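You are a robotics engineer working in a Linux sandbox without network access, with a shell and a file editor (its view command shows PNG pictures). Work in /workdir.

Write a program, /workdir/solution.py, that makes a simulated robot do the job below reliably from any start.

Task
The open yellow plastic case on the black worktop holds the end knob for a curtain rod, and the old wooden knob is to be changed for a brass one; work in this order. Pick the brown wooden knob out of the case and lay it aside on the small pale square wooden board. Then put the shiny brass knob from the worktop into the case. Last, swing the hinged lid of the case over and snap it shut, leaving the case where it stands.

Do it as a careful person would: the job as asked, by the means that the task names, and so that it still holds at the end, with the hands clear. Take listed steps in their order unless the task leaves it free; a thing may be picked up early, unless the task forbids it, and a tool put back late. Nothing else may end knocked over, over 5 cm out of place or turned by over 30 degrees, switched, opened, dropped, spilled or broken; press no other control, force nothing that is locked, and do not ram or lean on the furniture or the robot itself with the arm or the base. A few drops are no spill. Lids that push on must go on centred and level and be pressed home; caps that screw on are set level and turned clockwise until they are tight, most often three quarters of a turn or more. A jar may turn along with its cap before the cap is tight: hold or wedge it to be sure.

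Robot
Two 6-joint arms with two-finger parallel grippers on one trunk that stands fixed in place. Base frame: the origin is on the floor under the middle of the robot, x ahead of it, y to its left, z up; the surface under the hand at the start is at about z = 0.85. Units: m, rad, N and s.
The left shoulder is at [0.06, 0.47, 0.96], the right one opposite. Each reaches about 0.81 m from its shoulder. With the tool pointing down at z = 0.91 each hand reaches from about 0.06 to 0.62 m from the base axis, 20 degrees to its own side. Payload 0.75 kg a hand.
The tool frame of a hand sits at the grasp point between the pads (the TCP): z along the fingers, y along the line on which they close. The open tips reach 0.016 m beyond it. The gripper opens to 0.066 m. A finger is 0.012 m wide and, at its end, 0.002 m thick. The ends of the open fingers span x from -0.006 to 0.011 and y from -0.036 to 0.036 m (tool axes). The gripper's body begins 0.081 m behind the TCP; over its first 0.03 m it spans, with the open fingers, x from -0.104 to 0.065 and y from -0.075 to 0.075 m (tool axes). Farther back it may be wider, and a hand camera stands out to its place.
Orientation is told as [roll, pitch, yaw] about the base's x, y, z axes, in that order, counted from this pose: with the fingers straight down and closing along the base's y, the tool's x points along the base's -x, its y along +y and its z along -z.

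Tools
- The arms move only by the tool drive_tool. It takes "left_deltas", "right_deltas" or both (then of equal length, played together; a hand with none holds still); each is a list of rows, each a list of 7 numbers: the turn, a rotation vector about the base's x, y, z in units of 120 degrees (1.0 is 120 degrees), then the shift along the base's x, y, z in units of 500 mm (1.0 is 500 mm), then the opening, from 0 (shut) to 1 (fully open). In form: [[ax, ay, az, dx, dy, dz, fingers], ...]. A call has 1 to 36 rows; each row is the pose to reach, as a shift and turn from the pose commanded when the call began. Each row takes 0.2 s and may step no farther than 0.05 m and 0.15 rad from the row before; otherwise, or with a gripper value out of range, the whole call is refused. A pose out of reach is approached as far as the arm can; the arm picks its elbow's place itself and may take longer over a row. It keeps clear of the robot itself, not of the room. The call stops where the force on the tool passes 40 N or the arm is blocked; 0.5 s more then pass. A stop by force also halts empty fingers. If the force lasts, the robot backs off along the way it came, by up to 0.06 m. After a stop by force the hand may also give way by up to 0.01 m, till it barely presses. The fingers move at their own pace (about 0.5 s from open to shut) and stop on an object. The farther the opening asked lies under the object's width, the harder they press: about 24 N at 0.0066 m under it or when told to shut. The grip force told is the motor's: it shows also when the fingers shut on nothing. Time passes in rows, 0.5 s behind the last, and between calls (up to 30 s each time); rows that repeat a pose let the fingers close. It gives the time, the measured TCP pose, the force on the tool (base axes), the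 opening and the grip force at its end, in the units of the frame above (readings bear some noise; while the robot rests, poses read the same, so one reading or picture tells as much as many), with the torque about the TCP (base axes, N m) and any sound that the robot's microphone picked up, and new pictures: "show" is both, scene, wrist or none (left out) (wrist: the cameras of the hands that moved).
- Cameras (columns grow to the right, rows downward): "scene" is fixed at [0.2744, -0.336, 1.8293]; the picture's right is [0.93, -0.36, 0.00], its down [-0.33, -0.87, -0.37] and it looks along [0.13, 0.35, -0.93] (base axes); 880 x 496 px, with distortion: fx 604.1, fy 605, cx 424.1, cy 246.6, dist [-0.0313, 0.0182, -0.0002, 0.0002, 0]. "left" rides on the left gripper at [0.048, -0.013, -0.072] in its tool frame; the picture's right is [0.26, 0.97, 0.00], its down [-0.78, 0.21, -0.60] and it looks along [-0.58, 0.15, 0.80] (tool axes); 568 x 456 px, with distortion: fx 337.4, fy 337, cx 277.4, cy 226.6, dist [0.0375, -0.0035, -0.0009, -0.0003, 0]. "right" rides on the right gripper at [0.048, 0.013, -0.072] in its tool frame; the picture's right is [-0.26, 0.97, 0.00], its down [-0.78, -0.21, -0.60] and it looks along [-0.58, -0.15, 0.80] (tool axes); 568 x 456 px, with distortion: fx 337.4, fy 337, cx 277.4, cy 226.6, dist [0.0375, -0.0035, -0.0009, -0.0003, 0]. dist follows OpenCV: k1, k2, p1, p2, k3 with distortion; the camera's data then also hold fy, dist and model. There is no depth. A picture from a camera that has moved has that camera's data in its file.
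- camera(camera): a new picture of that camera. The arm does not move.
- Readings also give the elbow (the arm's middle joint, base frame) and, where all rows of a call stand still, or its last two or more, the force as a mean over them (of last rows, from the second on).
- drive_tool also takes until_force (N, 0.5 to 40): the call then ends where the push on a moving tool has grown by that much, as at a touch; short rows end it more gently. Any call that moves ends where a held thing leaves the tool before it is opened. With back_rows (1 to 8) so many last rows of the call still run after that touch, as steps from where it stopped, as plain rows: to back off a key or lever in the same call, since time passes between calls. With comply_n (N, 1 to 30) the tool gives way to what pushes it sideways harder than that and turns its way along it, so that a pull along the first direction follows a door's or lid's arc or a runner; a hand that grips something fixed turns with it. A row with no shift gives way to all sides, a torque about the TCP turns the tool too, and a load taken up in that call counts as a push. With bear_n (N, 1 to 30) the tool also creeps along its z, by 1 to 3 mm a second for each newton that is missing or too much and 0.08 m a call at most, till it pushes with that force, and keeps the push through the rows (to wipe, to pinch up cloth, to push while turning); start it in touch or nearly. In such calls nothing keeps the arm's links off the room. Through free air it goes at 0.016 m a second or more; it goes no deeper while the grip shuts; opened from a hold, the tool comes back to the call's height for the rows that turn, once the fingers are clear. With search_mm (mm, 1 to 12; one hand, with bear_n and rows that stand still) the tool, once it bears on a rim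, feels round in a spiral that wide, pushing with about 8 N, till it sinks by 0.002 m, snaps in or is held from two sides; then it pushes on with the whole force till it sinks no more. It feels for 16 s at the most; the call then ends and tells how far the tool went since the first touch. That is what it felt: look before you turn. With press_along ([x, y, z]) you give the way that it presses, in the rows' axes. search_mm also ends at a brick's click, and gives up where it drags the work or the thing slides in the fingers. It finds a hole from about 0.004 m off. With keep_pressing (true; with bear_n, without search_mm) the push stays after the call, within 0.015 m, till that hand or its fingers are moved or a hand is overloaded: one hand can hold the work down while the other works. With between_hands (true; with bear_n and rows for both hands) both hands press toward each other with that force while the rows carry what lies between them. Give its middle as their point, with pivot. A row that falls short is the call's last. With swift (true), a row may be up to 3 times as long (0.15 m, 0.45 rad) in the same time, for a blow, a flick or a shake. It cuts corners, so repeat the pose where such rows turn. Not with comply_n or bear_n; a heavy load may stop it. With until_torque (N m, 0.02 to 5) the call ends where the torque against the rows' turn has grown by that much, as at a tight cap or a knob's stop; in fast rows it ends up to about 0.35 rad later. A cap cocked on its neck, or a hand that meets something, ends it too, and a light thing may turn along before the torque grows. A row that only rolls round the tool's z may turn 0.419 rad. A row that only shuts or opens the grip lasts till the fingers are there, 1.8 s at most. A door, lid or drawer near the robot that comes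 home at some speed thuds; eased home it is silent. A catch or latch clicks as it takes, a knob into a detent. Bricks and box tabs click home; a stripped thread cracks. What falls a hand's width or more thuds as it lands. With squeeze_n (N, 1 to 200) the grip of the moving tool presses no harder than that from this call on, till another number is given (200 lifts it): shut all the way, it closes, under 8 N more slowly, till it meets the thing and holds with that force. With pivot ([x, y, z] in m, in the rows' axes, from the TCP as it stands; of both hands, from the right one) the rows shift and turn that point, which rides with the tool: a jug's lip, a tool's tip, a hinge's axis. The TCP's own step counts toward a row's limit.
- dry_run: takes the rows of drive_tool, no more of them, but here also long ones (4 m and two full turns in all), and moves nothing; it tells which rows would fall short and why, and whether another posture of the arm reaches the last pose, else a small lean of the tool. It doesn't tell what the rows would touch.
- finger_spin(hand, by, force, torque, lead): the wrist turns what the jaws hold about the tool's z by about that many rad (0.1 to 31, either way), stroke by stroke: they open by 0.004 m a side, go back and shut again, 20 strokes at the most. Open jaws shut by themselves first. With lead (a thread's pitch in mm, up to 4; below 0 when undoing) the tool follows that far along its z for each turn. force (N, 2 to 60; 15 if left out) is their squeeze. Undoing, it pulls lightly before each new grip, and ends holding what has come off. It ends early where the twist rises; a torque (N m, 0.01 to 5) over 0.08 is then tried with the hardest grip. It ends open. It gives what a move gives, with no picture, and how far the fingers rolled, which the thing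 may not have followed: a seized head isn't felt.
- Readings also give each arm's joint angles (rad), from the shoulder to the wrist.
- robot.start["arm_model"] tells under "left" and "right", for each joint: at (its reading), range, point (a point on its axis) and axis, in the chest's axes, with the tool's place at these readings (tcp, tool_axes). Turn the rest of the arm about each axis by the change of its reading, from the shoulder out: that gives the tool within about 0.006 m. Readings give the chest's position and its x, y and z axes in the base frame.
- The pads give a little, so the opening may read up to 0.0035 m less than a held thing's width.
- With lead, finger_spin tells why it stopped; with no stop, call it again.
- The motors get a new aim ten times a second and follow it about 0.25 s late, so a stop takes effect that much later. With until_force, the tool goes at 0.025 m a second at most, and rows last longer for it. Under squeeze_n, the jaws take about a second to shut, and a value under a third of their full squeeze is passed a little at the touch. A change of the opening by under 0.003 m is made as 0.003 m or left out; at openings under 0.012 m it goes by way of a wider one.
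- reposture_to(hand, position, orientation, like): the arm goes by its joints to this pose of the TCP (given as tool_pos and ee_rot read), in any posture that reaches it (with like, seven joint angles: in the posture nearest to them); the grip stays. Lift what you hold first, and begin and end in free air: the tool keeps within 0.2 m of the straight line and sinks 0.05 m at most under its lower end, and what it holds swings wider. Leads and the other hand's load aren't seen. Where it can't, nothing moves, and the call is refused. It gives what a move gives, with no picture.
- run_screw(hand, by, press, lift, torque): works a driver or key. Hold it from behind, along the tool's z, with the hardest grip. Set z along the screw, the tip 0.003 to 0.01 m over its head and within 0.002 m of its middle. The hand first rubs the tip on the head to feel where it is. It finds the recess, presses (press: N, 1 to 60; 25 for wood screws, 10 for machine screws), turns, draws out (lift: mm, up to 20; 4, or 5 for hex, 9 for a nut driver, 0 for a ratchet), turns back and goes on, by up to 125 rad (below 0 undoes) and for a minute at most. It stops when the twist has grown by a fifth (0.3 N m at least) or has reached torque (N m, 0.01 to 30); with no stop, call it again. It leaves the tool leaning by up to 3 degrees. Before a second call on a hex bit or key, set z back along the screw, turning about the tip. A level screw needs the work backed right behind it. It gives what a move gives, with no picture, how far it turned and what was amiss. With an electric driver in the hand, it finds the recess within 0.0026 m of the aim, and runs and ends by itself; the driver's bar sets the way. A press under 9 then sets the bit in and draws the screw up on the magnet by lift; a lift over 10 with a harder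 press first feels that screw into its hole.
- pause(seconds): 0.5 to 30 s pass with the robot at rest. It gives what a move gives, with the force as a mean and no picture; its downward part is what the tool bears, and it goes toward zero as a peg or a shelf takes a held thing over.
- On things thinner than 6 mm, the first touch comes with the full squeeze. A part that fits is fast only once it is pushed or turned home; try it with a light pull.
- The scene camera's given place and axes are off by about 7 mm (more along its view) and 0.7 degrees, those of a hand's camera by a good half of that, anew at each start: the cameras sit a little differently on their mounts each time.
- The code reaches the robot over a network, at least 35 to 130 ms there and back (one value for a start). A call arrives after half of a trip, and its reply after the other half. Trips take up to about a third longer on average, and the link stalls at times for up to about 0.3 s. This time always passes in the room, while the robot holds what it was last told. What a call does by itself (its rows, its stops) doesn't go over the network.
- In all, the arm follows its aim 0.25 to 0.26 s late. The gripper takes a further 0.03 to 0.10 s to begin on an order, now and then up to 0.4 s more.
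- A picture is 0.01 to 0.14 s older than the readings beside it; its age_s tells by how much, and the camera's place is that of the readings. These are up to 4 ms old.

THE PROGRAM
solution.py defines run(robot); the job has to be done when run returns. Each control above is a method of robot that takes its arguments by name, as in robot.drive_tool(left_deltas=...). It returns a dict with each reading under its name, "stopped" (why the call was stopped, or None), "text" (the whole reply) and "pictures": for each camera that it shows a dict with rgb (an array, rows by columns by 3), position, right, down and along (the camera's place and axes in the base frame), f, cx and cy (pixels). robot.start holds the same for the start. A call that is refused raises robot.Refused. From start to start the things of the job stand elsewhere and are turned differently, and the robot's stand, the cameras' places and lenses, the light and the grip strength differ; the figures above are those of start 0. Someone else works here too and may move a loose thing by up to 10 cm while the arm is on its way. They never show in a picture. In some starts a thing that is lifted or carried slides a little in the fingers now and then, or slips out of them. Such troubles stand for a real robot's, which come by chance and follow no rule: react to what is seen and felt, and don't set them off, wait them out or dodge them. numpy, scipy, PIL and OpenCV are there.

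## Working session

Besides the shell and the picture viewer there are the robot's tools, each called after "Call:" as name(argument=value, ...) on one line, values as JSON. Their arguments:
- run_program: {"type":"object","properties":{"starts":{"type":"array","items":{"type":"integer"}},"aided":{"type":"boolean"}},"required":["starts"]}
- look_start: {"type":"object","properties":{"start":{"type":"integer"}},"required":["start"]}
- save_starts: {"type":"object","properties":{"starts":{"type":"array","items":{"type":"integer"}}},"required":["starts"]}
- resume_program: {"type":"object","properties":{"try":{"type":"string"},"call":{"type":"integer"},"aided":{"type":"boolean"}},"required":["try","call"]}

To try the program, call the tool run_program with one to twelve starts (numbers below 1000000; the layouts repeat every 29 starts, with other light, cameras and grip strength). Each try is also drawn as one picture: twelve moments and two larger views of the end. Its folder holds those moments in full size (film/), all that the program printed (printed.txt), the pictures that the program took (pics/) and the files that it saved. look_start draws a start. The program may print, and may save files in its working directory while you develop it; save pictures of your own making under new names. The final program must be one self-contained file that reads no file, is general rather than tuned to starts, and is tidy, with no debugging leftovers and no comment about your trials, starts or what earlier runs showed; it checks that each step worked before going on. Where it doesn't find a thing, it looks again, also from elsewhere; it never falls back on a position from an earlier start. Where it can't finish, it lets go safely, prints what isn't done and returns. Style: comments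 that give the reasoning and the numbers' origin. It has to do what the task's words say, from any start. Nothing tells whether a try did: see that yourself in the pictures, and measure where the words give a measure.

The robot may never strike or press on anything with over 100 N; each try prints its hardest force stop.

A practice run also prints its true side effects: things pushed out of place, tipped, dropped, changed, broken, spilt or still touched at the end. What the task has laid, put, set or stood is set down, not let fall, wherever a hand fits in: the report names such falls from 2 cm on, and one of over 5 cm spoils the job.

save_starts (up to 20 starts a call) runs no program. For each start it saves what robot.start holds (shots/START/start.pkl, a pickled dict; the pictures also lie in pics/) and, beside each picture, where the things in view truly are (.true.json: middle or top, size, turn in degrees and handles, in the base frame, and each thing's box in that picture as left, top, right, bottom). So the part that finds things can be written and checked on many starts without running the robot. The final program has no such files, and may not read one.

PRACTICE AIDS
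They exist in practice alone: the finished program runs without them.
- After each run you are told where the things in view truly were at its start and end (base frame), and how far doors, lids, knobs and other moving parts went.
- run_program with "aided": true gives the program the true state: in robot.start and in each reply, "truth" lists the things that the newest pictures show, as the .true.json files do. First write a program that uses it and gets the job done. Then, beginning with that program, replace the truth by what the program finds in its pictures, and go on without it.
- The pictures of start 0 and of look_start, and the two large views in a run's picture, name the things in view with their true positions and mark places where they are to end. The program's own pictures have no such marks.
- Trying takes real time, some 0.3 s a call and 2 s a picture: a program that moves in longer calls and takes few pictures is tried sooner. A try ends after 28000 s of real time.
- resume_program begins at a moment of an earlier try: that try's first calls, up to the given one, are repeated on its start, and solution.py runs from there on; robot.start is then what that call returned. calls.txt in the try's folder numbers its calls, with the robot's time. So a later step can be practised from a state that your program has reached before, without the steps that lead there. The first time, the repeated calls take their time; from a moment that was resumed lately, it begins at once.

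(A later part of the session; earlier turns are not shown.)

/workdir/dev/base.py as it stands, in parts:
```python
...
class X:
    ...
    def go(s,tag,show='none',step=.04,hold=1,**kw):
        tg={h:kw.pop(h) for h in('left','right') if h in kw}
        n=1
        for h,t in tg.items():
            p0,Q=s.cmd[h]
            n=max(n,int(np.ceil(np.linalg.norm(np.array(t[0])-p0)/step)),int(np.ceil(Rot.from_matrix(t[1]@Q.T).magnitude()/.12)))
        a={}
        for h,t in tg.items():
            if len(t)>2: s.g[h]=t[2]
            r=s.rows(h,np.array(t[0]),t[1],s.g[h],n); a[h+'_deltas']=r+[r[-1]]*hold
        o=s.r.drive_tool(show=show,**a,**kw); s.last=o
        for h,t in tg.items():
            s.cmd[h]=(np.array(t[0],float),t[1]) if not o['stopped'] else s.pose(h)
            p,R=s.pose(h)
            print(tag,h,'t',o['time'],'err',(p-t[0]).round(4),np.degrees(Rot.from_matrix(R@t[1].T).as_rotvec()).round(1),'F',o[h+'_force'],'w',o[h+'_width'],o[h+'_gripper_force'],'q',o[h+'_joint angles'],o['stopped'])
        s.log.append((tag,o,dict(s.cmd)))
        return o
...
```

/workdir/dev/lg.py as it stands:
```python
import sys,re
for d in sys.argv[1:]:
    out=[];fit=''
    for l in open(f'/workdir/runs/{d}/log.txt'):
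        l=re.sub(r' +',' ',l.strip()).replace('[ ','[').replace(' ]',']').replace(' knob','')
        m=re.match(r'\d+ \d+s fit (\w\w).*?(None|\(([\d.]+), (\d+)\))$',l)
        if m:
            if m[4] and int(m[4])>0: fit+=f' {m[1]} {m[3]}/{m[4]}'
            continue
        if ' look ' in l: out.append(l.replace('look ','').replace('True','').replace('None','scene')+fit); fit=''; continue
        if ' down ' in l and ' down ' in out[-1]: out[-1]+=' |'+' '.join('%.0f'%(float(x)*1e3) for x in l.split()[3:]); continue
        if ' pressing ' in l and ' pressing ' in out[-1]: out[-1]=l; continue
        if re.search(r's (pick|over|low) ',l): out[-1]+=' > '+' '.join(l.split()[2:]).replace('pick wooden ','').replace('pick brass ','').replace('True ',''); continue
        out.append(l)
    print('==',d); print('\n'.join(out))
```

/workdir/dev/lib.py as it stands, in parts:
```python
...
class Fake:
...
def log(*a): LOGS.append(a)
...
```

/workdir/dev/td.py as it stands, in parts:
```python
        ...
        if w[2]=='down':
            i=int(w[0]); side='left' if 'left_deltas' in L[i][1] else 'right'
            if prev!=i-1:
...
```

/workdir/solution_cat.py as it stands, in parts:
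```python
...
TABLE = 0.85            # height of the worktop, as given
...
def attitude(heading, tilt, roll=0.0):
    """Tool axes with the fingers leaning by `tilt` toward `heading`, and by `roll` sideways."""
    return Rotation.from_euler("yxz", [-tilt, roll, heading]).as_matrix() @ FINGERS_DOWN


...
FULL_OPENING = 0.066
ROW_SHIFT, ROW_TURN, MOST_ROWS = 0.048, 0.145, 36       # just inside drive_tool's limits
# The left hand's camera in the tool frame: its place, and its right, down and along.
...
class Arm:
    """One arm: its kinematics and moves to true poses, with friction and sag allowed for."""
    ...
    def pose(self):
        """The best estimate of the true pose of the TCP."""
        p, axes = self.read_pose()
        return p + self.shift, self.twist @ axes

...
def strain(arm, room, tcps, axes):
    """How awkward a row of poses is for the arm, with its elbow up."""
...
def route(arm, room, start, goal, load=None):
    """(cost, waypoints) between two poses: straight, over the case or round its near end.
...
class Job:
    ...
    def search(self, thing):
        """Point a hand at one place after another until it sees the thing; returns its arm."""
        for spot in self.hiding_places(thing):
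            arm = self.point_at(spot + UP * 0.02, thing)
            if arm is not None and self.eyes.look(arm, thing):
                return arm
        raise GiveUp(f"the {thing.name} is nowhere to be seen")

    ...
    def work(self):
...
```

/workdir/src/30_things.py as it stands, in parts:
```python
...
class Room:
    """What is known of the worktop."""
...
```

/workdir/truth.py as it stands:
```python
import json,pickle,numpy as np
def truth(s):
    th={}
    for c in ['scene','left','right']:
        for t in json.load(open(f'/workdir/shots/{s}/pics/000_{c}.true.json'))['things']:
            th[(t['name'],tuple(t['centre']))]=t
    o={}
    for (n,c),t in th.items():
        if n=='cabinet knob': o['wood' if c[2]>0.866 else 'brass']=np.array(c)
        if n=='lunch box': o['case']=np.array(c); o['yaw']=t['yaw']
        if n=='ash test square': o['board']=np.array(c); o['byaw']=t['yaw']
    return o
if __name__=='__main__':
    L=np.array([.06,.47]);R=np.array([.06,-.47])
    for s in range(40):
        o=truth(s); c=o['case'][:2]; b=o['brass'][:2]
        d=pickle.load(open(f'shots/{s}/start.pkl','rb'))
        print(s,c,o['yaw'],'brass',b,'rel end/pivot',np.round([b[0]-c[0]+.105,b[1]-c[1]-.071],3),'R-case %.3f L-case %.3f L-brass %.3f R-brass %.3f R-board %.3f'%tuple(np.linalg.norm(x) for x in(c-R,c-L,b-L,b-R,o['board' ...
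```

View /tmp/z.jpg

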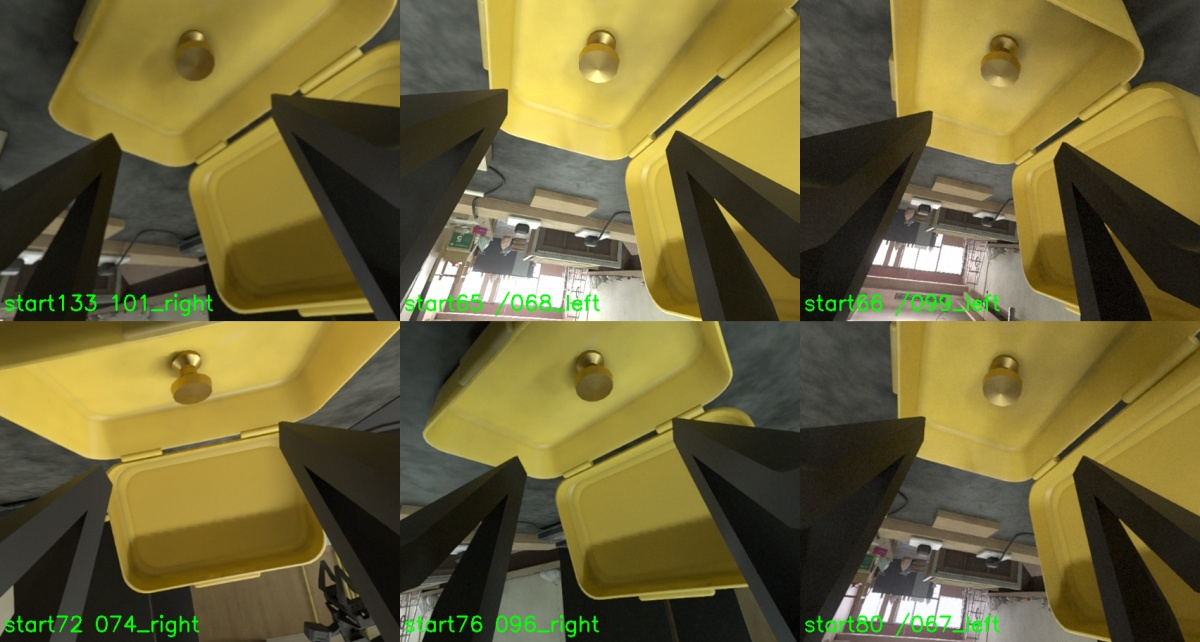

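Call:
run_program(starts=[88,91,96,90,92,93,97,98])

```text
start 88: the program ran to its end; ended at 135 s after 83 calls; force stops 0; side effects: none; picture: runs/016_start88/film.png
truly, at the start (base frame, m): cabinet knob middle [0.5, 0.0, 0.868], turned -90.0 degrees; ash test square middle [0.436, -0.235, 0.856], turned 93.0 degrees; cabinet knob middle [0.442, 0.235, 0.864], turned -36.0 degrees; lunch box middle [0.5, 0.0, 0.871], turned 0.0 degrees; lunch box lid middle [0.5, 0.112, 0.96], turned to 105.0 degrees (shut 0.0, open 105.0); timber moisture meter switch middle [0.546, 0.245, 0.885], turned to -0.0 degrees (shut 0.0, open 50.0); driver pack release button middle [0.529, 0.348, 0.887], slid to -0.0 (shut 0.0, open 0.004); timber moisture meter middle [0.576, 0.245, 0.863], turned 0.0 degrees; rail with started screws first screw middle [0.505, -0.38, 0.905], slid to 0.0 (shut 0.0, open 0.022); cordless tool battery pack middle [0.539, 0.404, 0.887], turned -90.0 degrees
truly, at the end (base frame, m): cabinet knob middle [0.437, -0.235, 0.876], turned -85.0 degrees; ash test square middle [0.436, -0.235, 0.856], turned 93.0 degrees; lunch box middle [0.501, -0.003, 0.872], turned 1.0 degrees; lunch box lid middle [0.501, -0.005, 0.917], turned to -0.0 degrees (shut 0.0, open 105.0); rail with started screws second screw middle [0.505, -0.44, 0.905], slid to 0.0 (shut 0.0, open 0.022); rail with started screws third screw middle [0.505, -0.5, 0.905], slid to 0.0 (shut 0.0, open 0.022); rail with started screws first screw middle [0.505, -0.38, 0.905], slid to 0.0 (shut 0.0, open 0.022); rail with started screws middle [0.505, -0.44, 0.87], turned -90.0 degrees; dusty laminate panel middle [0.35, -0.72, 0.859], turned -90.0 degrees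; cordless tool battery pack middle [0.539, 0.404, 0.887], turned -90.0 degrees; driver pack release button middle [0.529, 0.348, 0.887], slid to -0.0 (shut 0.0, open 0.004); laser distance meter measure button middle [0.555, 0.54, 0.881], slid to -0.0 (shut 0.0, open 0.005); laser distance meter middle [0.57, 0.54, 0.863], turned 0.0 degrees
truly, parts that move: lunch box lid turns from 0 (shut) to 105 (open) degrees: 105 at the start, -0 to 105 on the way, -0 at the end; timber moisture meter switch turns from 0 (shut) to 50 (open) degrees: -0 at the start, -0 to -0 on the way, -0 at the end; driver pack release button slides from 0 (shut) to 4 (open) mm: -0 at the start, -0 to -0 on the way, -0 at the end; rail with started screws first screw slides from 0 (shut) to 22 (open) mm: 0 at the start, 0 to 0 on the way, 0 at the end; laser distance meter measure button slides from 0 (shut) to 5 (open) mm: -0 at the start, -0 to -0 on the way, -0 at the end; rail with started screws third screw slides from 0 (shut) to 22 (open) mm: 0 at the start, 0 to 0 on the way, 0 at the end; rail with started screws second screw slides from 0 (shut) to 22 (open) mm: 0 at the start, 0 to 0 on the way, 0 at the end; worktop second top drawer slides from 0 (shut) to 367 (open) mm: 0 at the start, 0 to 0 on the way, 0 at the end
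Done: wooden knob on the board, brass knob in the case, lid snapped shut.

start 91: the program ran to its end; ended at 151 s after 86 calls; force stops 0; side effects: none; picture: runs/016_start91/film.png
truly, at the start (base frame, m): cabinet knob middle [0.5, 0.0, 0.868], turned -90.0 degrees; ash test square middle [0.478, -0.196, 0.856], turned -58.0 degrees; cabinet knob middle [0.281, 0.161, 0.864], turned 106.0 degrees; lunch box middle [0.5, 0.0, 0.871], turned 0.0 degrees; lunch box lid middle [0.5, 0.112, 0.96], turned to 105.0 degrees (shut 0.0, open 105.0); timber moisture meter switch middle [0.546, 0.245, 0.885], turned to -0.0 degrees (shut 0.0, open 50.0); timber moisture meter middle [0.576, 0.245, 0.863], turned 0.0 degrees; driver pack release button middle [0.529, 0.348, 0.887], slid to -0.0 (shut 0.0, open 0.004); rail with started screws first screw middle [0.505, -0.38, 0.905], slid to 0.0 (shut 0.0, open 0.022)
truly, at the end (base frame, m): cabinet knob middle [0.482, -0.199, 0.876], turned -83.0 degrees; ash test square middle [0.478, -0.196, 0.856], turned -58.0 degrees; lunch box middle [0.502, 0.004, 0.872], turned 0.0 degrees; lunch box lid middle [0.502, 0.001, 0.917], turned to -0.0 degrees (shut 0.0, open 105.0); rail with started screws second screw middle [0.505, -0.44, 0.905], slid to 0.0 (shut 0.0, open 0.022); rail with started screws third screw middle [0.505, -0.5, 0.905], slid to 0.0 (shut 0.0, open 0.022); rail with started screws first screw middle [0.505, -0.38, 0.905], slid to 0.0 (shut 0.0, open 0.022); rail with started screws middle [0.505, -0.44, 0.87], turned -90.0 degrees; dusty laminate panel middle [0.35, -0.72, 0.859], turned -90.0 degrees; cordless tool battery pack middle [0.539, 0.404, 0.887], turned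 -90.0 degrees; driver pack release button middle [0.529, 0.348, 0.887], slid to -0.0 (shut 0.0, open 0.004); laser distance meter measure button middle [0.555, 0.54, 0.881], slid to -0.0 (shut 0.0, open 0.005); laser distance meter middle [0.57, 0.54, 0.863], turned 0.0 degrees
truly, parts that move: lunch box lid turns from 0 (shut) to 105 (open) degrees: 105 at the start, -0 to 105 on the way, -0 at the end; timber moisture meter switch turns from 0 (shut) to 50 (open) degrees: -0 at the start, -0 to -0 on the way, -0 at the end; driver pack release button slides from 0 (shut) to 4 (open) mm: -0 at the start, -0 to -0 on the way, -0 at the end; rail with started screws first screw slides from 0 (shut) to 22 (open) mm: 0 at the start, 0 to 0 on the way, 0 at the end; laser distance meter measure button slides from 0 (shut) to 5 (open) mm: -0 at the start, -0 to -0 on the way, -0 at the end; rail with started screws third screw slides from 0 (shut) to 22 (open) mm: 0 at the start, 0 to 0 on the way, 0 at the end; rail with started screws second screw slides from 0 (shut) to 22 (open) mm: 0 at the start, 0 to 0 on the way, 0 at the end; cordless screwdriver trigger slides from 0 (shut) to 7 (open) mm: -0 at the start, -0 to -0 on the way, -0 at the end
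Done: wooden knob on the board, brass knob in the case, lid snapped shut.

start 96: the program ran to its end; ended at 219 s after 111 calls; force stops 0; side effects: none; picture: runs/016_start96/film.png
truly, at the start (base frame, m): cabinet knob middle [0.5, -0.1, 0.868], turned -90.0 degrees; ash test square middle [0.336, -0.341, 0.856], turned 34.0 degrees; cabinet knob middle [0.404, 0.158, 0.864], turned 41.0 degrees; lunch box middle [0.5, -0.1, 0.871], turned 0.0 degrees; lunch box lid middle [0.5, 0.012, 0.96], turned to 105.0 degrees (shut 0.0, open 105.0); laser distance meter measure button middle [0.555, 0.44, 0.881], slid to -0.0 (shut 0.0, open 0.005); laser distance meter middle [0.57, 0.44, 0.863], turned 0.0 degrees; cordless tool battery pack middle [0.539, 0.304, 0.887], turned -90.0 degrees; driver pack release button middle [0.529, 0.248, 0.887], slid to -0.0 (shut 0.0, open 0.004); cordless screwdriver middle [0.656, 0.241, 0.887], turned -90.0 degrees; cordless screwdriver trigger middle [0.66, 0.263, 0.887], slid to -0.0 (shut 0.0, open 0.007); timber moisture meter switch middle [0.546, 0.145, 0.885], turned to -0.0 degrees (shut 0.0, open 50.0); rail with started screws first screw middle [0.505, -0.48, 0.905], slid to 0.0 (shut 0.0, open 0.022); cordless screwdriver direction switch middle [0.72, 0.242, 0.923], turned to -0.0 degrees (shut 0.0, open 50.0)
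truly, at the end (base frame, m): cabinet knob middle [0.339, -0.341, 0.876], turned -118.0 degrees; ash test square middle [0.336, -0.341, 0.856], turned 34.0 degrees; lunch box middle [0.501, -0.1, 0.872], turned 0.0 degrees; lunch box lid middle [0.501, -0.102, 0.917], turned to -0.0 degrees (shut 0.0, open 105.0); rail with started screws first screw middle [0.505, -0.48, 0.905], slid to 0.0 (shut 0.0, open 0.022); rail with started screws second screw middle [0.505, -0.54, 0.905], slid to 0.0 (shut 0.0, open 0.022); rail with started screws third screw middle [0.505, -0.6, 0.905], slid to 0.0 (shut 0.0, open 0.022); rail with started screws middle [0.505, -0.54, 0.87], turned -90.0 degrees; cordless tool battery pack middle [0.539, 0.304, 0.887], turned -90.0 degrees; laser distance meter middle [0.57, 0.44, 0.863], turned 0.0 degrees
truly, parts that move: lunch box lid turns from 0 (shut) to 105 (open) degrees: 105 at the start, -0 to 105 on the way, -0 at the end; laser distance meter measure button slides from 0 (shut) to 5 (open) mm: -0 at the start, -0 to -0 on the way, -0 at the end; driver pack release button slides from 0 (shut) to 4 (open) mm: -0 at the start, -0 to -0 on the way, -0 at the end; cordless screwdriver trigger slides from 0 (shut) to 7 (open) mm: -0 at the start, -0 to -0 on the way, -0 at the end; timber moisture meter switch turns from 0 (shut) to 50 (open) degrees: -0 at the start, -0 to -0 on the way, -0 at the end; rail with started screws first screw slides from 0 (shut) to 22 (open) mm: 0 at the start, 0 to 0 on the way, 0 at the end; cordless screwdriver direction switch turns from 0 (shut) to 50 (open) degrees: -0 at the start, -0 to -0 on the way, -0 at the end; rail with started screws second screw slides from 0 (shut) to 22 (open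) mm: 0 at the start, 0 to 0 on the way, 0 at the end
Done: wooden knob on the board, brass knob in the case, lid snapped shut.

start 90: the program ran to its end; ended at 153 s after 86 calls; force stops 0; side effects: none; picture: runs/016_start90/film.png
truly, at the start (base frame, m): cabinet knob middle [0.5, 0.0, 0.868], turned -90.0 degrees; ash test square middle [0.353, -0.226, 0.856], turned 40.0 degrees; cabinet knob middle [0.373, 0.199, 0.864], turned -11.0 degrees; lunch box middle [0.5, 0.0, 0.871], turned 0.0 degrees; lunch box lid middle [0.5, 0.112, 0.96], turned to 105.0 degrees (shut 0.0, open 105.0); timber moisture meter switch middle [0.546, 0.245, 0.885], turned to -0.0 degrees (shut 0.0, open 50.0); rail with started screws first screw middle [0.505, -0.38, 0.905], slid to 0.0 (shut 0.0, open 0.022); timber moisture meter middle [0.576, 0.245, 0.863], turned 0.0 degrees; driver pack release button middle [0.529, 0.348, 0.887], slid to -0.0 (shut 0.0, open 0.004)
truly, at the end (base frame, m): cabinet knob middle [0.354, -0.225, 0.876], turned -87.0 degrees; ash test square middle [0.353, -0.226, 0.856], turned 40.0 degrees; lunch box middle [0.5, 0.0, 0.872], turned 0.0 degrees; lunch box lid middle [0.5, -0.003, 0.917], turned to -0.0 degrees (shut 0.0, open 105.0); rail with started screws second screw middle [0.505, -0.44, 0.905], slid to 0.0 (shut 0.0, open 0.022); rail with started screws third screw middle [0.505, -0.5, 0.905], slid to 0.0 (shut 0.0, open 0.022); rail with started screws first screw middle [0.505, -0.38, 0.905], slid to 0.0 (shut 0.0, open 0.022); rail with started screws middle [0.505, -0.44, 0.87], turned -90.0 degrees; dusty laminate panel middle [0.35, -0.72, 0.859], turned -90.0 degrees; cordless tool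 battery pack middle [0.539, 0.404, 0.887], turned -90.0 degrees; driver pack release button middle [0.529, 0.348, 0.887], slid to -0.0 (shut 0.0, open 0.004); laser distance meter middle [0.57, 0.54, 0.863], turned 0.0 degrees
truly, parts that move: lunch box lid turns from 0 (shut) to 105 (open) degrees: 105 at the start, -0 to 105 on the way, -0 at the end; timber moisture meter switch turns from 0 (shut) to 50 (open) degrees: -0 at the start, -0 to -0 on the way, -0 at the end; rail with started screws first screw slides from 0 (shut) to 22 (open) mm: 0 at the start, 0 to 0 on the way, 0 at the end; driver pack release button slides from 0 (shut) to 4 (open) mm: -0 at the start, -0 to -0 on the way, -0 at the end; worktop second top drawer slides from 0 (shut) to 367 (open) mm: 0 at the start, 0 to 0 on the way, 0 at the end; hot glue gun trigger slides from 0 (shut) to 14 (open) mm: -0 at the start, -0 to -0 on the way, -0 at the end; cordless screwdriver trigger slides from 0 (shut) to 7 (open) mm: -0 at the start, -0 to -0 on the way, -0 at the end; worktop first top drawer slides from 0 (shut) to 367 (open) mm: 0 at the start, 0 to 0 on the way, 0 at the end
Done: wooden knob on the board, brass knob in the case, lid snapped shut.

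start 92: the program ran to its end; ended at 157 s after 87 calls; force stops 0; side effects: none; picture: runs/016_start92/film.png
truly, at the start (base frame, m): cabinet knob middle [0.5, 0.0, 0.868], turned -90.0 degrees; ash test square middle [0.382, -0.165, 0.856], turned -96.0 degrees; cabinet knob middle [0.45, 0.235, 0.864], turned -109.0 degrees; lunch box middle [0.5, 0.0, 0.871], turned 0.0 degrees; lunch box lid middle [0.5, 0.112, 0.96], turned to 105.0 degrees (shut 0.0, open 105.0); timber moisture meter switch middle [0.546, 0.245, 0.885], turned to -0.0 degrees (shut 0.0, open 50.0); driver pack release button middle [0.529, 0.348, 0.887], slid to -0.0 (shut 0.0, open 0.004); timber moisture meter middle [0.576, 0.245, 0.863], turned 0.0 degrees; rail with started screws first screw middle [0.505, -0.38, 0.905], slid to 0.0 (shut 0.0, open 0.022)
truly, at the end (base frame, m): cabinet knob middle [0.382, -0.168, 0.876], turned -71.0 degrees; ash test square middle [0.382, -0.165, 0.856], turned -96.0 degrees; lunch box middle [0.503, 0.003, 0.872], turned 0.0 degrees; lunch box lid middle [0.503, 0.0, 0.917], turned to -0.0 degrees (shut 0.0, open 105.0); rail with started screws third screw middle [0.505, -0.5, 0.905], slid to 0.0 (shut 0.0, open 0.022); rail with started screws second screw middle [0.505, -0.44, 0.905], slid to 0.0 (shut 0.0, open 0.022); rail with started screws first screw middle [0.505, -0.38, 0.905], slid to 0.0 (shut 0.0, open 0.022); rail with started screws middle [0.505, -0.44, 0.87], turned -90.0 degrees; dusty laminate panel middle [0.35, -0.72, 0.859], turned -90.0 degrees; cordless tool battery pack middle [0.539, 0.404, 0.887], turned -90.0 degrees; driver pack release button middle [0.529, 0.348, 0.887],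 slid to -0.0 (shut 0.0, open 0.004); laser distance meter measure button middle [0.555, 0.54, 0.881], slid to -0.0 (shut 0.0, open 0.005); laser distance meter middle [0.57, 0.54, 0.863], turned 0.0 degrees; timber moisture meter switch middle [0.546, 0.245, 0.885], turned to -0.0 degrees (shut 0.0, open 50.0); plywood backing board middle [0.6, -0.46, 0.859], turned -90.0 degrees
truly, parts that move: lunch box lid turns from 0 (shut) to 105 (open) degrees: 105 at the start, -0 to 105 on the way, -0 at the end; timber moisture meter switch turns from 0 (shut) to 50 (open) degrees: -0 at the start, -0 to -0 on the way, -0 at the end; driver pack release button slides from 0 (shut) to 4 (open) mm: -0 at the start, -0 to -0 on the way, -0 at the end; rail with started screws first screw slides from 0 (shut) to 22 (open) mm: 0 at the start, 0 to 0 on the way, 0 at the end; laser distance meter measure button slides from 0 (shut) to 5 (open) mm: -0 at the start, -0 to -0 on the way, -0 at the end; rail with started screws third screw slides from 0 (shut) to 22 (open) mm: 0 at the start, 0 to 0 on the way, 0 at the end; rail with started screws second screw slides from 0 (shut) to 22 (open) mm: 0 at the start, 0 to 0 on the way, 0 at the end; worktop second top drawer slides from 0 (shut) to 367 (open) mm: 0 at the start, 0 to 0 on the way, 0 at the end
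Done: wooden knob on the board, brass knob in the case, lid snapped shut.

start 93: the program ran to its end; ended at 130 s after 75 calls; force stops 0; side effects: none; picture: runs/016_start93/film.png
truly, at the start (base frame, m): cabinet knob middle [0.5, 0.05, 0.868], turned -90.0 degrees; ash test square middle [0.464, -0.154, 0.856], turned -96.0 degrees; cabinet knob middle [0.379, 0.325, 0.864], turned -114.0 degrees; lunch box middle [0.5, 0.05, 0.871], turned 0.0 degrees; lunch box lid middle [0.5, 0.162, 0.96], turned to 105.0 degrees (shut 0.0, open 105.0); timber moisture meter switch middle [0.546, 0.295, 0.885], turned to -0.0 degrees (shut 0.0, open 50.0); driver pack release button middle [0.529, 0.398, 0.887], slid to -0.0 (shut 0.0, open 0.004); timber moisture meter middle [0.576, 0.295, 0.863], turned 0.0 degrees; rail with started screws first screw middle [0.505, -0.33, 0.905], slid to 0.0 (shut 0.0, open 0.022); cordless tool battery pack middle [0.539, 0.454, 0.887], turned -90.0 degrees; rail with started screws second screw middle [0.505, -0.39, 0.905], slid to 0.0 (shut 0.0, open 0.022)
truly, at the end (base frame, m): cabinet knob middle [0.464, -0.154, 0.876], turned -82.0 degrees; ash test square middle [0.464, -0.154, 0.856], turned -96.0 degrees; lunch box middle [0.5, 0.05, 0.871], turned 0.0 degrees; lunch box lid middle [0.5, 0.047, 0.917], turned to -0.0 degrees (shut 0.0, open 105.0); rail with started screws third screw middle [0.505, -0.45, 0.905], slid to 0.0 (shut 0.0, open 0.022); rail with started screws second screw middle [0.505, -0.39, 0.905], slid to 0.0 (shut 0.0, open 0.022); dusty laminate panel middle [0.35, -0.67, 0.859], turned -90.0 degrees; rail with started screws first screw middle [0.505, -0.33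, 0.905], slid to 0.0 (shut 0.0, open 0.022); rail with started screws middle [0.505, -0.39, 0.87], turned -90.0 degrees; cordless tool battery pack middle [0.539, 0.454, 0.887], turned -90.0 degrees; driver pack release button middle [0.529, 0.398, 0.887], slid to -0.0 (shut 0.0, open 0.004); laser distance meter measure button middle [0.555, 0.59, 0.881], slid to -0.0 (shut 0.0, open 0.005); timber moisture meter switch middle [0.546, 0.295, 0.885], turned to -0.0 degrees (shut 0.0, open 50.0); laser distance meter middle [0.57, 0.59, 0.863], turned 0.0 degrees
truly, parts that move: lunch box lid turns from 0 (shut) to 105 (open) degrees: 105 at the start, -0 to 105 on the way, -0 at the end; timber moisture meter switch turns from 0 (shut) to 50 (open) degrees: -0 at the start, -0 to -0 on the way, -0 at the end; driver pack release button slides from 0 (shut) to 4 (open) mm: -0 at the start, -0 to -0 on the way, -0 at the end; rail with started screws first screw slides from 0 (shut) to 22 (open) mm: 0 at the start, 0 to 0 on the way, 0 at the end; rail with started screws second screw slides from 0 (shut) to 22 (open) mm: 0 at the start, 0 to 0 on the way, 0 at the end; laser distance meter measure button slides from 0 (shut) to 5 (open) mm: -0 at the start, -0 to -0 on the way, -0 at the end; rail with started screws third screw slides from 0 (shut) to 22 (open) mm: 0 at the start, 0 to 0 on the way, 0 at the end; cordless screwdriver trigger slides from 0 (shut) to 7 (open) mm: -0 at the start, -0 to -0 on the way, -0 at the end
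Done: wooden knob on the board, brass knob in the case, lid snapped shut.

start 97: the program ran to its end; ended at 204 s after 146 calls; force stops 0; side effects: none; picture: runs/016_start97/film.png
truly, at the start (base frame, m): cabinet knob middle [0.5, 0.0, 0.868], turned -90.0 degrees; ash test square middle [0.364, -0.199, 0.856], turned 123.0 degrees; cabinet knob middle [0.314, 0.215, 0.864], turned 178.0 degrees; lunch box middle [0.5, 0.0, 0.871], turned 0.0 degrees; lunch box lid middle [0.5, 0.112, 0.96], turned to 105.0 degrees (shut 0.0, open 105.0); timber moisture meter switch middle [0.546, 0.245, 0.885], turned to -0.0 degrees (shut 0.0, open 50.0); driver pack release button middle [0.529, 0.348, 0.887], slid to -0.0 (shut 0.0, open 0.004); timber moisture meter middle [0.576, 0.245, 0.863], turned 0.0 degrees; cordless tool battery pack middle [0.539, 0.404, 0.887], turned -90.0 degrees; rail with started screws first screw middle [0.505, -0.38, 0.905], slid to 0.0 (shut 0.0, open 0.022)
truly, at the end (base frame, m): cabinet knob middle [0.369, -0.197, 0.876], turned -65.0 degrees; ash test square middle [0.364, -0.199, 0.856], turned 123.0 degrees; lunch box middle [0.5, 0.0, 0.872], turned 0.0 degrees; lunch box lid middle [0.5, -0.002, 0.92], turned to 2.6 degrees (shut 0.0, open 105.0); rail with started screws third screw middle [0.505, -0.5, 0.905], slid to 0.0 (shut 0.0, open 0.022); rail with started screws second screw middle [0.505, -0.44, 0.905], slid to 0.0 (shut 0.0, open 0.022); rail with started screws first screw middle [0.505, -0.38, 0.905], slid to 0.0 (shut 0.0, open 0.022); rail with started screws middle [0.505, -0.44, 0.87], turned -90.0 degrees; dusty laminate panel middle [0.35, -0.72, 0.859], turned -90.0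 degrees; cordless tool battery pack middle [0.539, 0.404, 0.887], turned -90.0 degrees; driver pack release button middle [0.529, 0.348, 0.887], slid to -0.0 (shut 0.0, open 0.004); laser distance meter measure button middle [0.555, 0.54, 0.881], slid to -0.0 (shut 0.0, open 0.005)
truly, parts that move: lunch box lid turns from 0 (shut) to 105 (open) degrees: 105 at the start, 2.6 to 105 on the way, 2.6 at the end; timber moisture meter switch turns from 0 (shut) to 50 (open) degrees: -0 at the start, -0 to -0 on the way, -0 at the end; driver pack release button slides from 0 (shut) to 4 (open) mm: -0 at the start, -0 to -0 on the way, -0 at the end; rail with started screws first screw slides from 0 (shut) to 22 (open) mm: 0 at the start, 0 to 0 on the way, 0 at the end; laser distance meter measure button slides from 0 (shut) to 5 (open) mm: -0 at the start, -0 to -0 on the way, -0 at the end; rail with started screws third screw slides from 0 (shut) to 22 (open) mm: 0 at the start, 0 to 0 on the way, 0 at the end; rail with started screws second screw slides from 0 (shut) to 22 (open) mm: 0 at the start, 0 to 0 on the way, 0 at the end; worktop second top drawer slides from 0 (shut) to 367 (open) mm: 0 at the start, 0 to 0 on the way, 0 at the end
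Not done: no hand can reach the lid to press it

start 98: the program ran to its end; ended at 145 s after 88 calls; force stops 0; side effects: none; picture: runs/016_start98/film.png
truly, at the start (base frame, m): cabinet knob middle [0.5, 0.0, 0.868], turned -90.0 degrees; ash test square middle [0.33, -0.287, 0.856], turned -120.0 degrees; cabinet knob middle [0.311, 0.277, 0.864], turned 17.0 degrees; lunch box middle [0.5, 0.0, 0.871], turned 0.0 degrees; lunch box lid middle [0.5, 0.112, 0.96], turned to 105.0 degrees (shut 0.0, open 105.0); timber moisture meter switch middle [0.546, 0.245, 0.885], turned to -0.0 degrees (shut 0.0, open 50.0); rail with started screws first screw middle [0.505, -0.38, 0.905], slid to 0.0 (shut 0.0, open 0.022); timber moisture meter middle [0.576, 0.245, 0.863], turned 0.0 degrees; driver pack release button middle [0.529, 0.348, 0.887], slid to -0.0 (shut 0.0, open 0.004)
truly, at the end (base frame, m): cabinet knob middle [0.331, -0.286, 0.876], turned -82.0 degrees; ash test square middle [0.33, -0.287, 0.856], turned -120.0 degrees; lunch box middle [0.5, 0.001, 0.872], turned 0.0 degrees; lunch box lid middle [0.5, -0.001, 0.917], turned to -0.0 degrees (shut 0.0, open 105.0); rail with started screws second screw middle [0.505, -0.44, 0.905], slid to 0.0 (shut 0.0, open 0.022); rail with started screws third screw middle [0.505, -0.5, 0.905], slid to 0.0 (shut 0.0, open 0.022); rail with started screws first screw middle [0.505, -0.38, 0.905], slid to 0.0 (shut 0.0, open 0.022); rail with started screws middle [0.505, -0.44, 0.87], turned -90.0 degrees; dusty laminate panel middle [0.35, -0.72, 0.859], turned -90.0 degrees; cordless tool battery pack middle [0.539, 0.404, 0.887], turned -90.0 degrees; driver pack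 release button middle [0.529, 0.348, 0.887], slid to -0.0 (shut 0.0, open 0.004); laser distance meter measure button middle [0.555, 0.54, 0.881], slid to -0.0 (shut 0.0, open 0.005)
truly, parts that move: lunch box lid turns from 0 (shut) to 105 (open) degrees: 105 at the start, -0 to 105 on the way, -0 at the end; timber moisture meter switch turns from 0 (shut) to 50 (open) degrees: -0 at the start, -0 to -0 on the way, -0 at the end; rail with started screws first screw slides from 0 (shut) to 22 (open) mm: 0 at the start, 0 to 0 on the way, 0 at the end; driver pack release button slides from 0 (shut) to 4 (open) mm: -0 at the start, -0 to -0 on the way, -0 at the end; laser distance meter measure button slides from 0 (shut) to 5 (open) mm: -0 at the start, -0 to -0 on the way, -0 at the end; rail with started screws second screw slides from 0 (shut) to 22 (open) mm: 0 at the start, 0 to 0 on the way, 0 at the end; rail with started screws third screw slides from 0 (shut) to 22 (open) mm: 0 at the start, 0 to 0 on the way, 0 at the end; worktop second top drawer slides from 0 (shut) to 367 (open) mm: 0 at the start, 0 to 0 on the way, 0 at the end
Done: wooden knob on the board, brass knob in the case, lid snapped shut.
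```

```bash
cd /workdir; sed -n '/ lid /,$p' runs/016_start97/log.txt | grep -v ' fit ' | cut -c1-150 | sed 's/  */ /g'; python3 dev/lg.py 016_start96 | grep -E '==|plan|False|!!|width|lid|cpu' | cut -c1-170
```

```text
65 104s lid [ 0.526 -0.001 -0.003] 105.46
66 109s best left 0.3851 [0.479 0.182 1.042] [ 0.135 -0.513 -0.848]
67 109s look left yellow case True
73 122s look None yellow case True
73 122s lid [ 0.526 0. -0.008] 6.0477
76 126s down 0.2609 0.0
77 127s down 0.2568 0.0
78 128s down 0.254 0.0012
79 130s down 0.2494 0.0
80 131s down 0.2456 0.0
81 132s down 0.2416 0.0
82 133s down 0.2376 0.0
83 134s down 0.2328 0.0
84 135s down 0.2293 0.0
85 136s down 0.225 0.0
86 137s down 0.2205 0.0
87 138s down 0.2159 0.0
88 139s down 0.2122 0.0
89 140s down 0.2102 0.002
90 141s down 0.2049 0.0
91 142s down 0.2008 0.0
92 143s down 0.1967 0.0
93 144s down 0.1927 0.0
94 146s down 0.1887 0.0
95 147s down 0.1858 0.0011
96 148s down 0.1811 0.0
97 149s down 0.1769 0.0
98 150s down 0.1731 0.0
99 151s down 0.1693 0.0
100 152s down 0.1653 0.0
101 153s down 0.1607 0.0
102 154s down 0.1571 0.0
103 155s down 0.1529 0.0
104 156s down 0.149 0.0
105 157s down 0.1448 0.0
106 158s down 0.1409 0.0
107 159s down 0.1371 0.0
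108 160s down 0.1335 0.0
109 162s down 0.1297 0.0
110 162s down 0.1256 0.0
111 164s down 0.1207 0.0
112 165s down 0.1174 0.0
113 166s down 0.1143 0.0
114 167s down 0.1105 0.0
115 168s down 0.1071 0.0
116 169s down 0.1033 0.0
117 170s down 0.0996 0.0
118 171s down 0.0956 0.0
119 172s down 0.0916 0.0
120 173s down 0.0873 0.0
121 174s down 0.0842 0.0
122 175s down 0.0798 0.0
123 176s down 0.0756 0.0
124 177s down 0.072 0.0
125 178s down 0.0687 0.0
126 179s down 0.0649 0.0
127 180s down 0.0617 0.0
128 181s down 0.058 0.0
129 182s down 0.0533 0.0
130 184s down 0.0498 0.0
131 184s down 0.0463 0.0
132 186s down 0.0413 0.0
133 187s down 0.0366 0.0
134 188s down 0.032 0.0
135 189s down 0.0276 0.0
136 190s down 0.0243 0.0
137 191s down 0.0198 0.0
138 192s down 0.0152 0.0
139 193s down 0.0115 0.0
140 194s down 0.0079 0.0
146 204s cpu 21.0959
== 016_start96
5 5s plan wooden [0.501 -0.097 0. 0. 0.004] right 2.076 [60. 20. 0. 65.] 0.066 0.066 pale board [-0. 0. 0.]
12 19s plan wooden [0.567 -0.107 0. 0. 0.004] right 3.0531 [-4. 26. 0. -25.] 0.054 0.066 pale board [-0. 0. 0.]
21 35s width 0.0283
36 56s plan brass [0.405 0.161 0. 0. 0.] right 7.2582 [41. 44. 0. 90.] 0.066 0.066 yellow case [-0. 0. 0.]
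40 74s plan brass [0.422 0.158 0. 0. 0.] left 6.6674 [-71. 10. 0. -69.] 0.066 0.066 yellow case [-0.18 0.14 0.]
51 116s width 0.0281
64 133s plan brass [0.319 0.039 0. 0. 0.] right 1.7921 [33. 10. 0. 40.] 0.066 0.066 yellow case [-0. 0. 0.]
74 157s width 0.0283
91 181s lid [0.501 -0.096 6.288] 104.6799
98 198s lid [0.502 -0.096 6.282] 4.743
103 207s !! None click
106 213s lid [0.503 -0.095 6.285] 4.2566
111 219s cpu 64.36
```

```bash
cd /workdir/dev; cat rr.py; cat > d97.py <<'E'
from lib import *
L=pickle.load(open('/workdir/runs/016_start97/log.pkl','rb'))
class R:
    start=L[0][2]; i=0
    def __getattr__(s,n):
        def g(**k):
            s.i+=1; assert L[s.i][0]==n; 
            if s.i==74: raise KeyboardInterrupt
            return L[s.i][2]
        return g
r=R(); job=Job(r)
_t=Job.travel_to_best
def t(self,options,opening):
    if r.i==73:
        for c,a,p in sorted(options,key=cost_of)[:12]:
            a.opening=0.; print(round(c,2),a.side,p[0],p[1][:,2],route(a,self.room,a.pose(),p)[0],strain(a,self.room,a.pose()[0][None],a.pose()[1]),strain(a,self.room,p[0][None],p[1]),a.pose()[0],a.shift)
    return _t(self,options,opening)
Job.travel_to_best=t
try: job.work()
except BaseException as e: print(repr(e))
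E
python3 d97.py
```

```text
# re-run the job on a run's logged replies; draws the looks with the given call numbers
from lib import *
import lib
def rerun(d,show=(),stop=None,hook=None):
    L=pickle.load(open(f'/workdir/runs/{d}/log.pkl','rb')); ims=[]
    class End(Exception): pass
    class R:
        start=L[0][2]; i=0
        def __getattr__(s,n):
            def g(**k):
                s.i+=1
                if s.i>=len(L) or L[s.i][0]!=n or (stop and s.i>stop): print('ends at',s.i); raise End
                return L[s.i][2]
            return g
    r=R(); job=Job(r); look=job.eyes.look
    def lk(arm,thing):
        LOGS.clear(); ok=look(arm,thing)
        if r.i in show:
            im=draw(*job.eyes.last); im=cv2.resize(im,(568,456)) if arm is None else im
            cv2.putText(im,'%d %s'%(r.i,'ok' if ok else 'NO'),(5,440),0,1,(0,255,0),2); ims.append(im)
            print(r.i,ok,fits(),arm and (np.degrees(turn_between(np.eye(3),arm.twist)).round(1),(arm.shift*1e3).round(1),arm.read('force')),thing.pose,job.room.case.pose)
        if hook: hook(job,r.i,arm,thing)
        return ok
    job.eyes.look=lk
    try: job.work()
    except End: pass
    return job,ims
if __name__=='__main__':
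    show=[int(a) for a in sys.argv[2:]]; job,ims=rerun(sys.argv[1],show,max(show)); montage(ims)
0.33 right [ 0.523 -0.043  1.002] [ 0.322  0.297 -0.899] inf inf 0.00295869458226953 [ 0.249 -0.473  1.135] [0.026 0.006 0.006]
0.35 right [ 0.523 -0.044  1.002] [ 0.266  0.349 -0.899] inf inf 0.01436066058279757 [ 0.249 -0.473  1.135] [0.026 0.006 0.006]
0.37 right [ 0.523 -0.043  1.002] [ 0.369  0.237 -0.899] inf inf 0.027276938001726096 [ 0.249 -0.473  1.135] [0.026 0.006 0.006]
0.49 right [ 0.524 -0.044  1.002] [ 0.201  0.389 -0.899] inf inf 0.1285034152172646 [ 0.249 -0.473  1.135] [0.026 0.006 0.006]
0.57 right [ 0.522 -0.042  1.002] [ 0.405  0.169 -0.899] inf inf 0.19984774476605804 [ 0.249 -0.473  1.135] [0.026 0.006 0.006]
0.58 right [ 0.521 -0.043  1.001] [ 0.489  0.204 -0.848] inf inf 0.0 [ 0.249 -0.473  1.135] [0.026 0.006 0.006]
0.58 right [ 0.52  -0.042  1.001] [ 0.517  0.116 -0.848] inf inf 0.0 [ 0.249 -0.473  1.135] [0.026 0.006 0.006]
0.58 right [ 0.524 -0.046  1.001] [ 0.158  0.506 -0.848] inf inf 0.0 [ 0.249 -0.473  1.135] [0.026 0.006 0.006]
0.6 right [ 0.523 -0.045  1.001] [ 0.243  0.471 -0.848] inf inf 0.0 [ 0.249 -0.473  1.135] [0.026 0.006 0.006]
0.65 right [ 0.521 -0.044  1.001] [ 0.446  0.286 -0.848] inf inf 0.0 [ 0.249 -0.473  1.135] [0.026 0.006 0.006]
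0.68 right [ 0.522 -0.045  1.001] [ 0.321  0.421 -0.848] inf inf 0.0 [ 0.249 -0.473  1.135] [0.026 0.006 0.006]
0.71 right [ 0.522 -0.044  1.001] [ 0.39   0.359 -0.848] inf inf 0.0 [ 0.249 -0.473  1.135] [0.026 0.006 0.006]
GiveUp('no hand can reach the lid to press it')
```

```bash
cd /workdir/dev; python3 - <<'E'
from lib import *
import re
for d in sorted(glob.glob('/workdir/runs/01[456]_*')):
    L=pickle.load(open(d+'/log.pkl','rb')); F=[];O=[]
    for n,k,o in L[1:]:
        if n!='drive_tool': continue
        s='left' if 'left_deltas' in k else 'right'
        w,f=o[s+'_width'],o[s+'_gripper_force']
        if k[s+'_deltas'][-1][6]==0 and .02<w<.03: F.append(f)
        if k[s+'_deltas'][-1][6]>0: O.append(f)
    sh={}; side=None
    for l in open(d+'/log.txt'):
        m=re.search(r'look (left|right)',l)
        if m: side=m[1]
        if ' pick ' in l and side not in sh: sh[side]=re.sub(' +',' ',re.findall(r'\[.*?\]',l)[2])
    print(d[-8:],'hold',min(F),max(F),'open',max(O),sh)
r=Fake(0); a=Arm(r,'right')
for rad in(.17,.18,.19,.2,.21,.23):
    print(rad,[float(strain(a,Room(),(np.r_[a.shoulder[:2],TABLE]+[rad,0,h])[None],attitude(0,.15))) for h in(.25,.28,.3,.32)])
E
```

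```text
start104 hold 21.2 22.6 open 0.2 {'right': '[-14.5 6.2 -2.2]', 'left': '[-19.3 4.4 -5.4]'}
_start86 hold 32.1 33.5 open 0.2 {'right': '[-5.4 2.7 2.8]', 'left': '[ 1.5 16.4 0.8]'}
start133 hold 32.5 33.5 open 0.2 {'right': '[-4.9 10.5 -1.6]', 'left': '[-8.2 6.2 -7.6]'}
_start65 hold 32.1 33.6 open 0.2 {'right': '[-10.7 10.9 -4.6]', 'left': '[-9.2 4.9 0.8]'}
_start66 hold 20.3 21.8 open 0.2 {'left': '[ 1.3 4.6 -1.5]', 'right': '[3.2 4.2 0.5]'}
_start72 hold 28.3 29.2 open 0.2 {'right': '[-3.3 -7.7 -2.7]'}
_start76 hold 20.5 21.8 open 0.2 {'right': '[13.5 -0.7 -2.2]', 'left': '[4.2 1.5 9.6]'}
_start80 hold 31.1 32.1 open 0.2 {'left': '[ 0.2 -13.9 0.2]'}
_start88 hold 32.5 33.3 open 0.2 {'right': '[-0.5 -3.2 -2.8]', 'left': '[-1.1 -0.6 7.7]'}
_start90 hold 32.5 33.8 open 0.2 {'right': '[12.8 -2.7 4.1]', 'left': '[ 1.1 0.4 -2.7]'}
_start91 hold 32.5 33.5 open 0.1 {'right': '[-7. -8.9 -6.1]'}
_start92 hold 32.5 33.7 open 0.2 {'right': '[-9.3 20.9 0.3]', 'left': '[ 0.8 0.4 -4. ]'}
_start93 hold 32.5 33.6 open 0.2 {'right': '[-1.8 -4.8 -0.6]', 'left': '[ 0. 0. -1.1]'}
_start96 hold 32.4 33.8 open 0.1 {'right': '[-0.7 10.8 0.8]', 'left': '[2.4 1.2 1.6]'}
_start97 hold 22.9 24.3 open 0.2 {'right': '[18.6 3. 4.6]', 'left': '[ 1.2 0.6 -4.9]'}
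_start98 hold 30.3 31.5 open 0.2 {'right': '[ 14.1 -12.5 3.6]', 'left': '[-0.4 -0.3 6.7]'}
0.17 [0.0, 0.0, 0.0, 0.0]
0.18 [0.0, 0.0, 0.0, 0.0]
0.19 [0.0, 0.0, 0.0, 0.0]
0.2 [0.0, 0.0, 0.0, 0.0]
0.21 [0.0, 0.0, 0.0, 0.0]
0.23 [0.0, 0.0, 0.0, 0.0]
```

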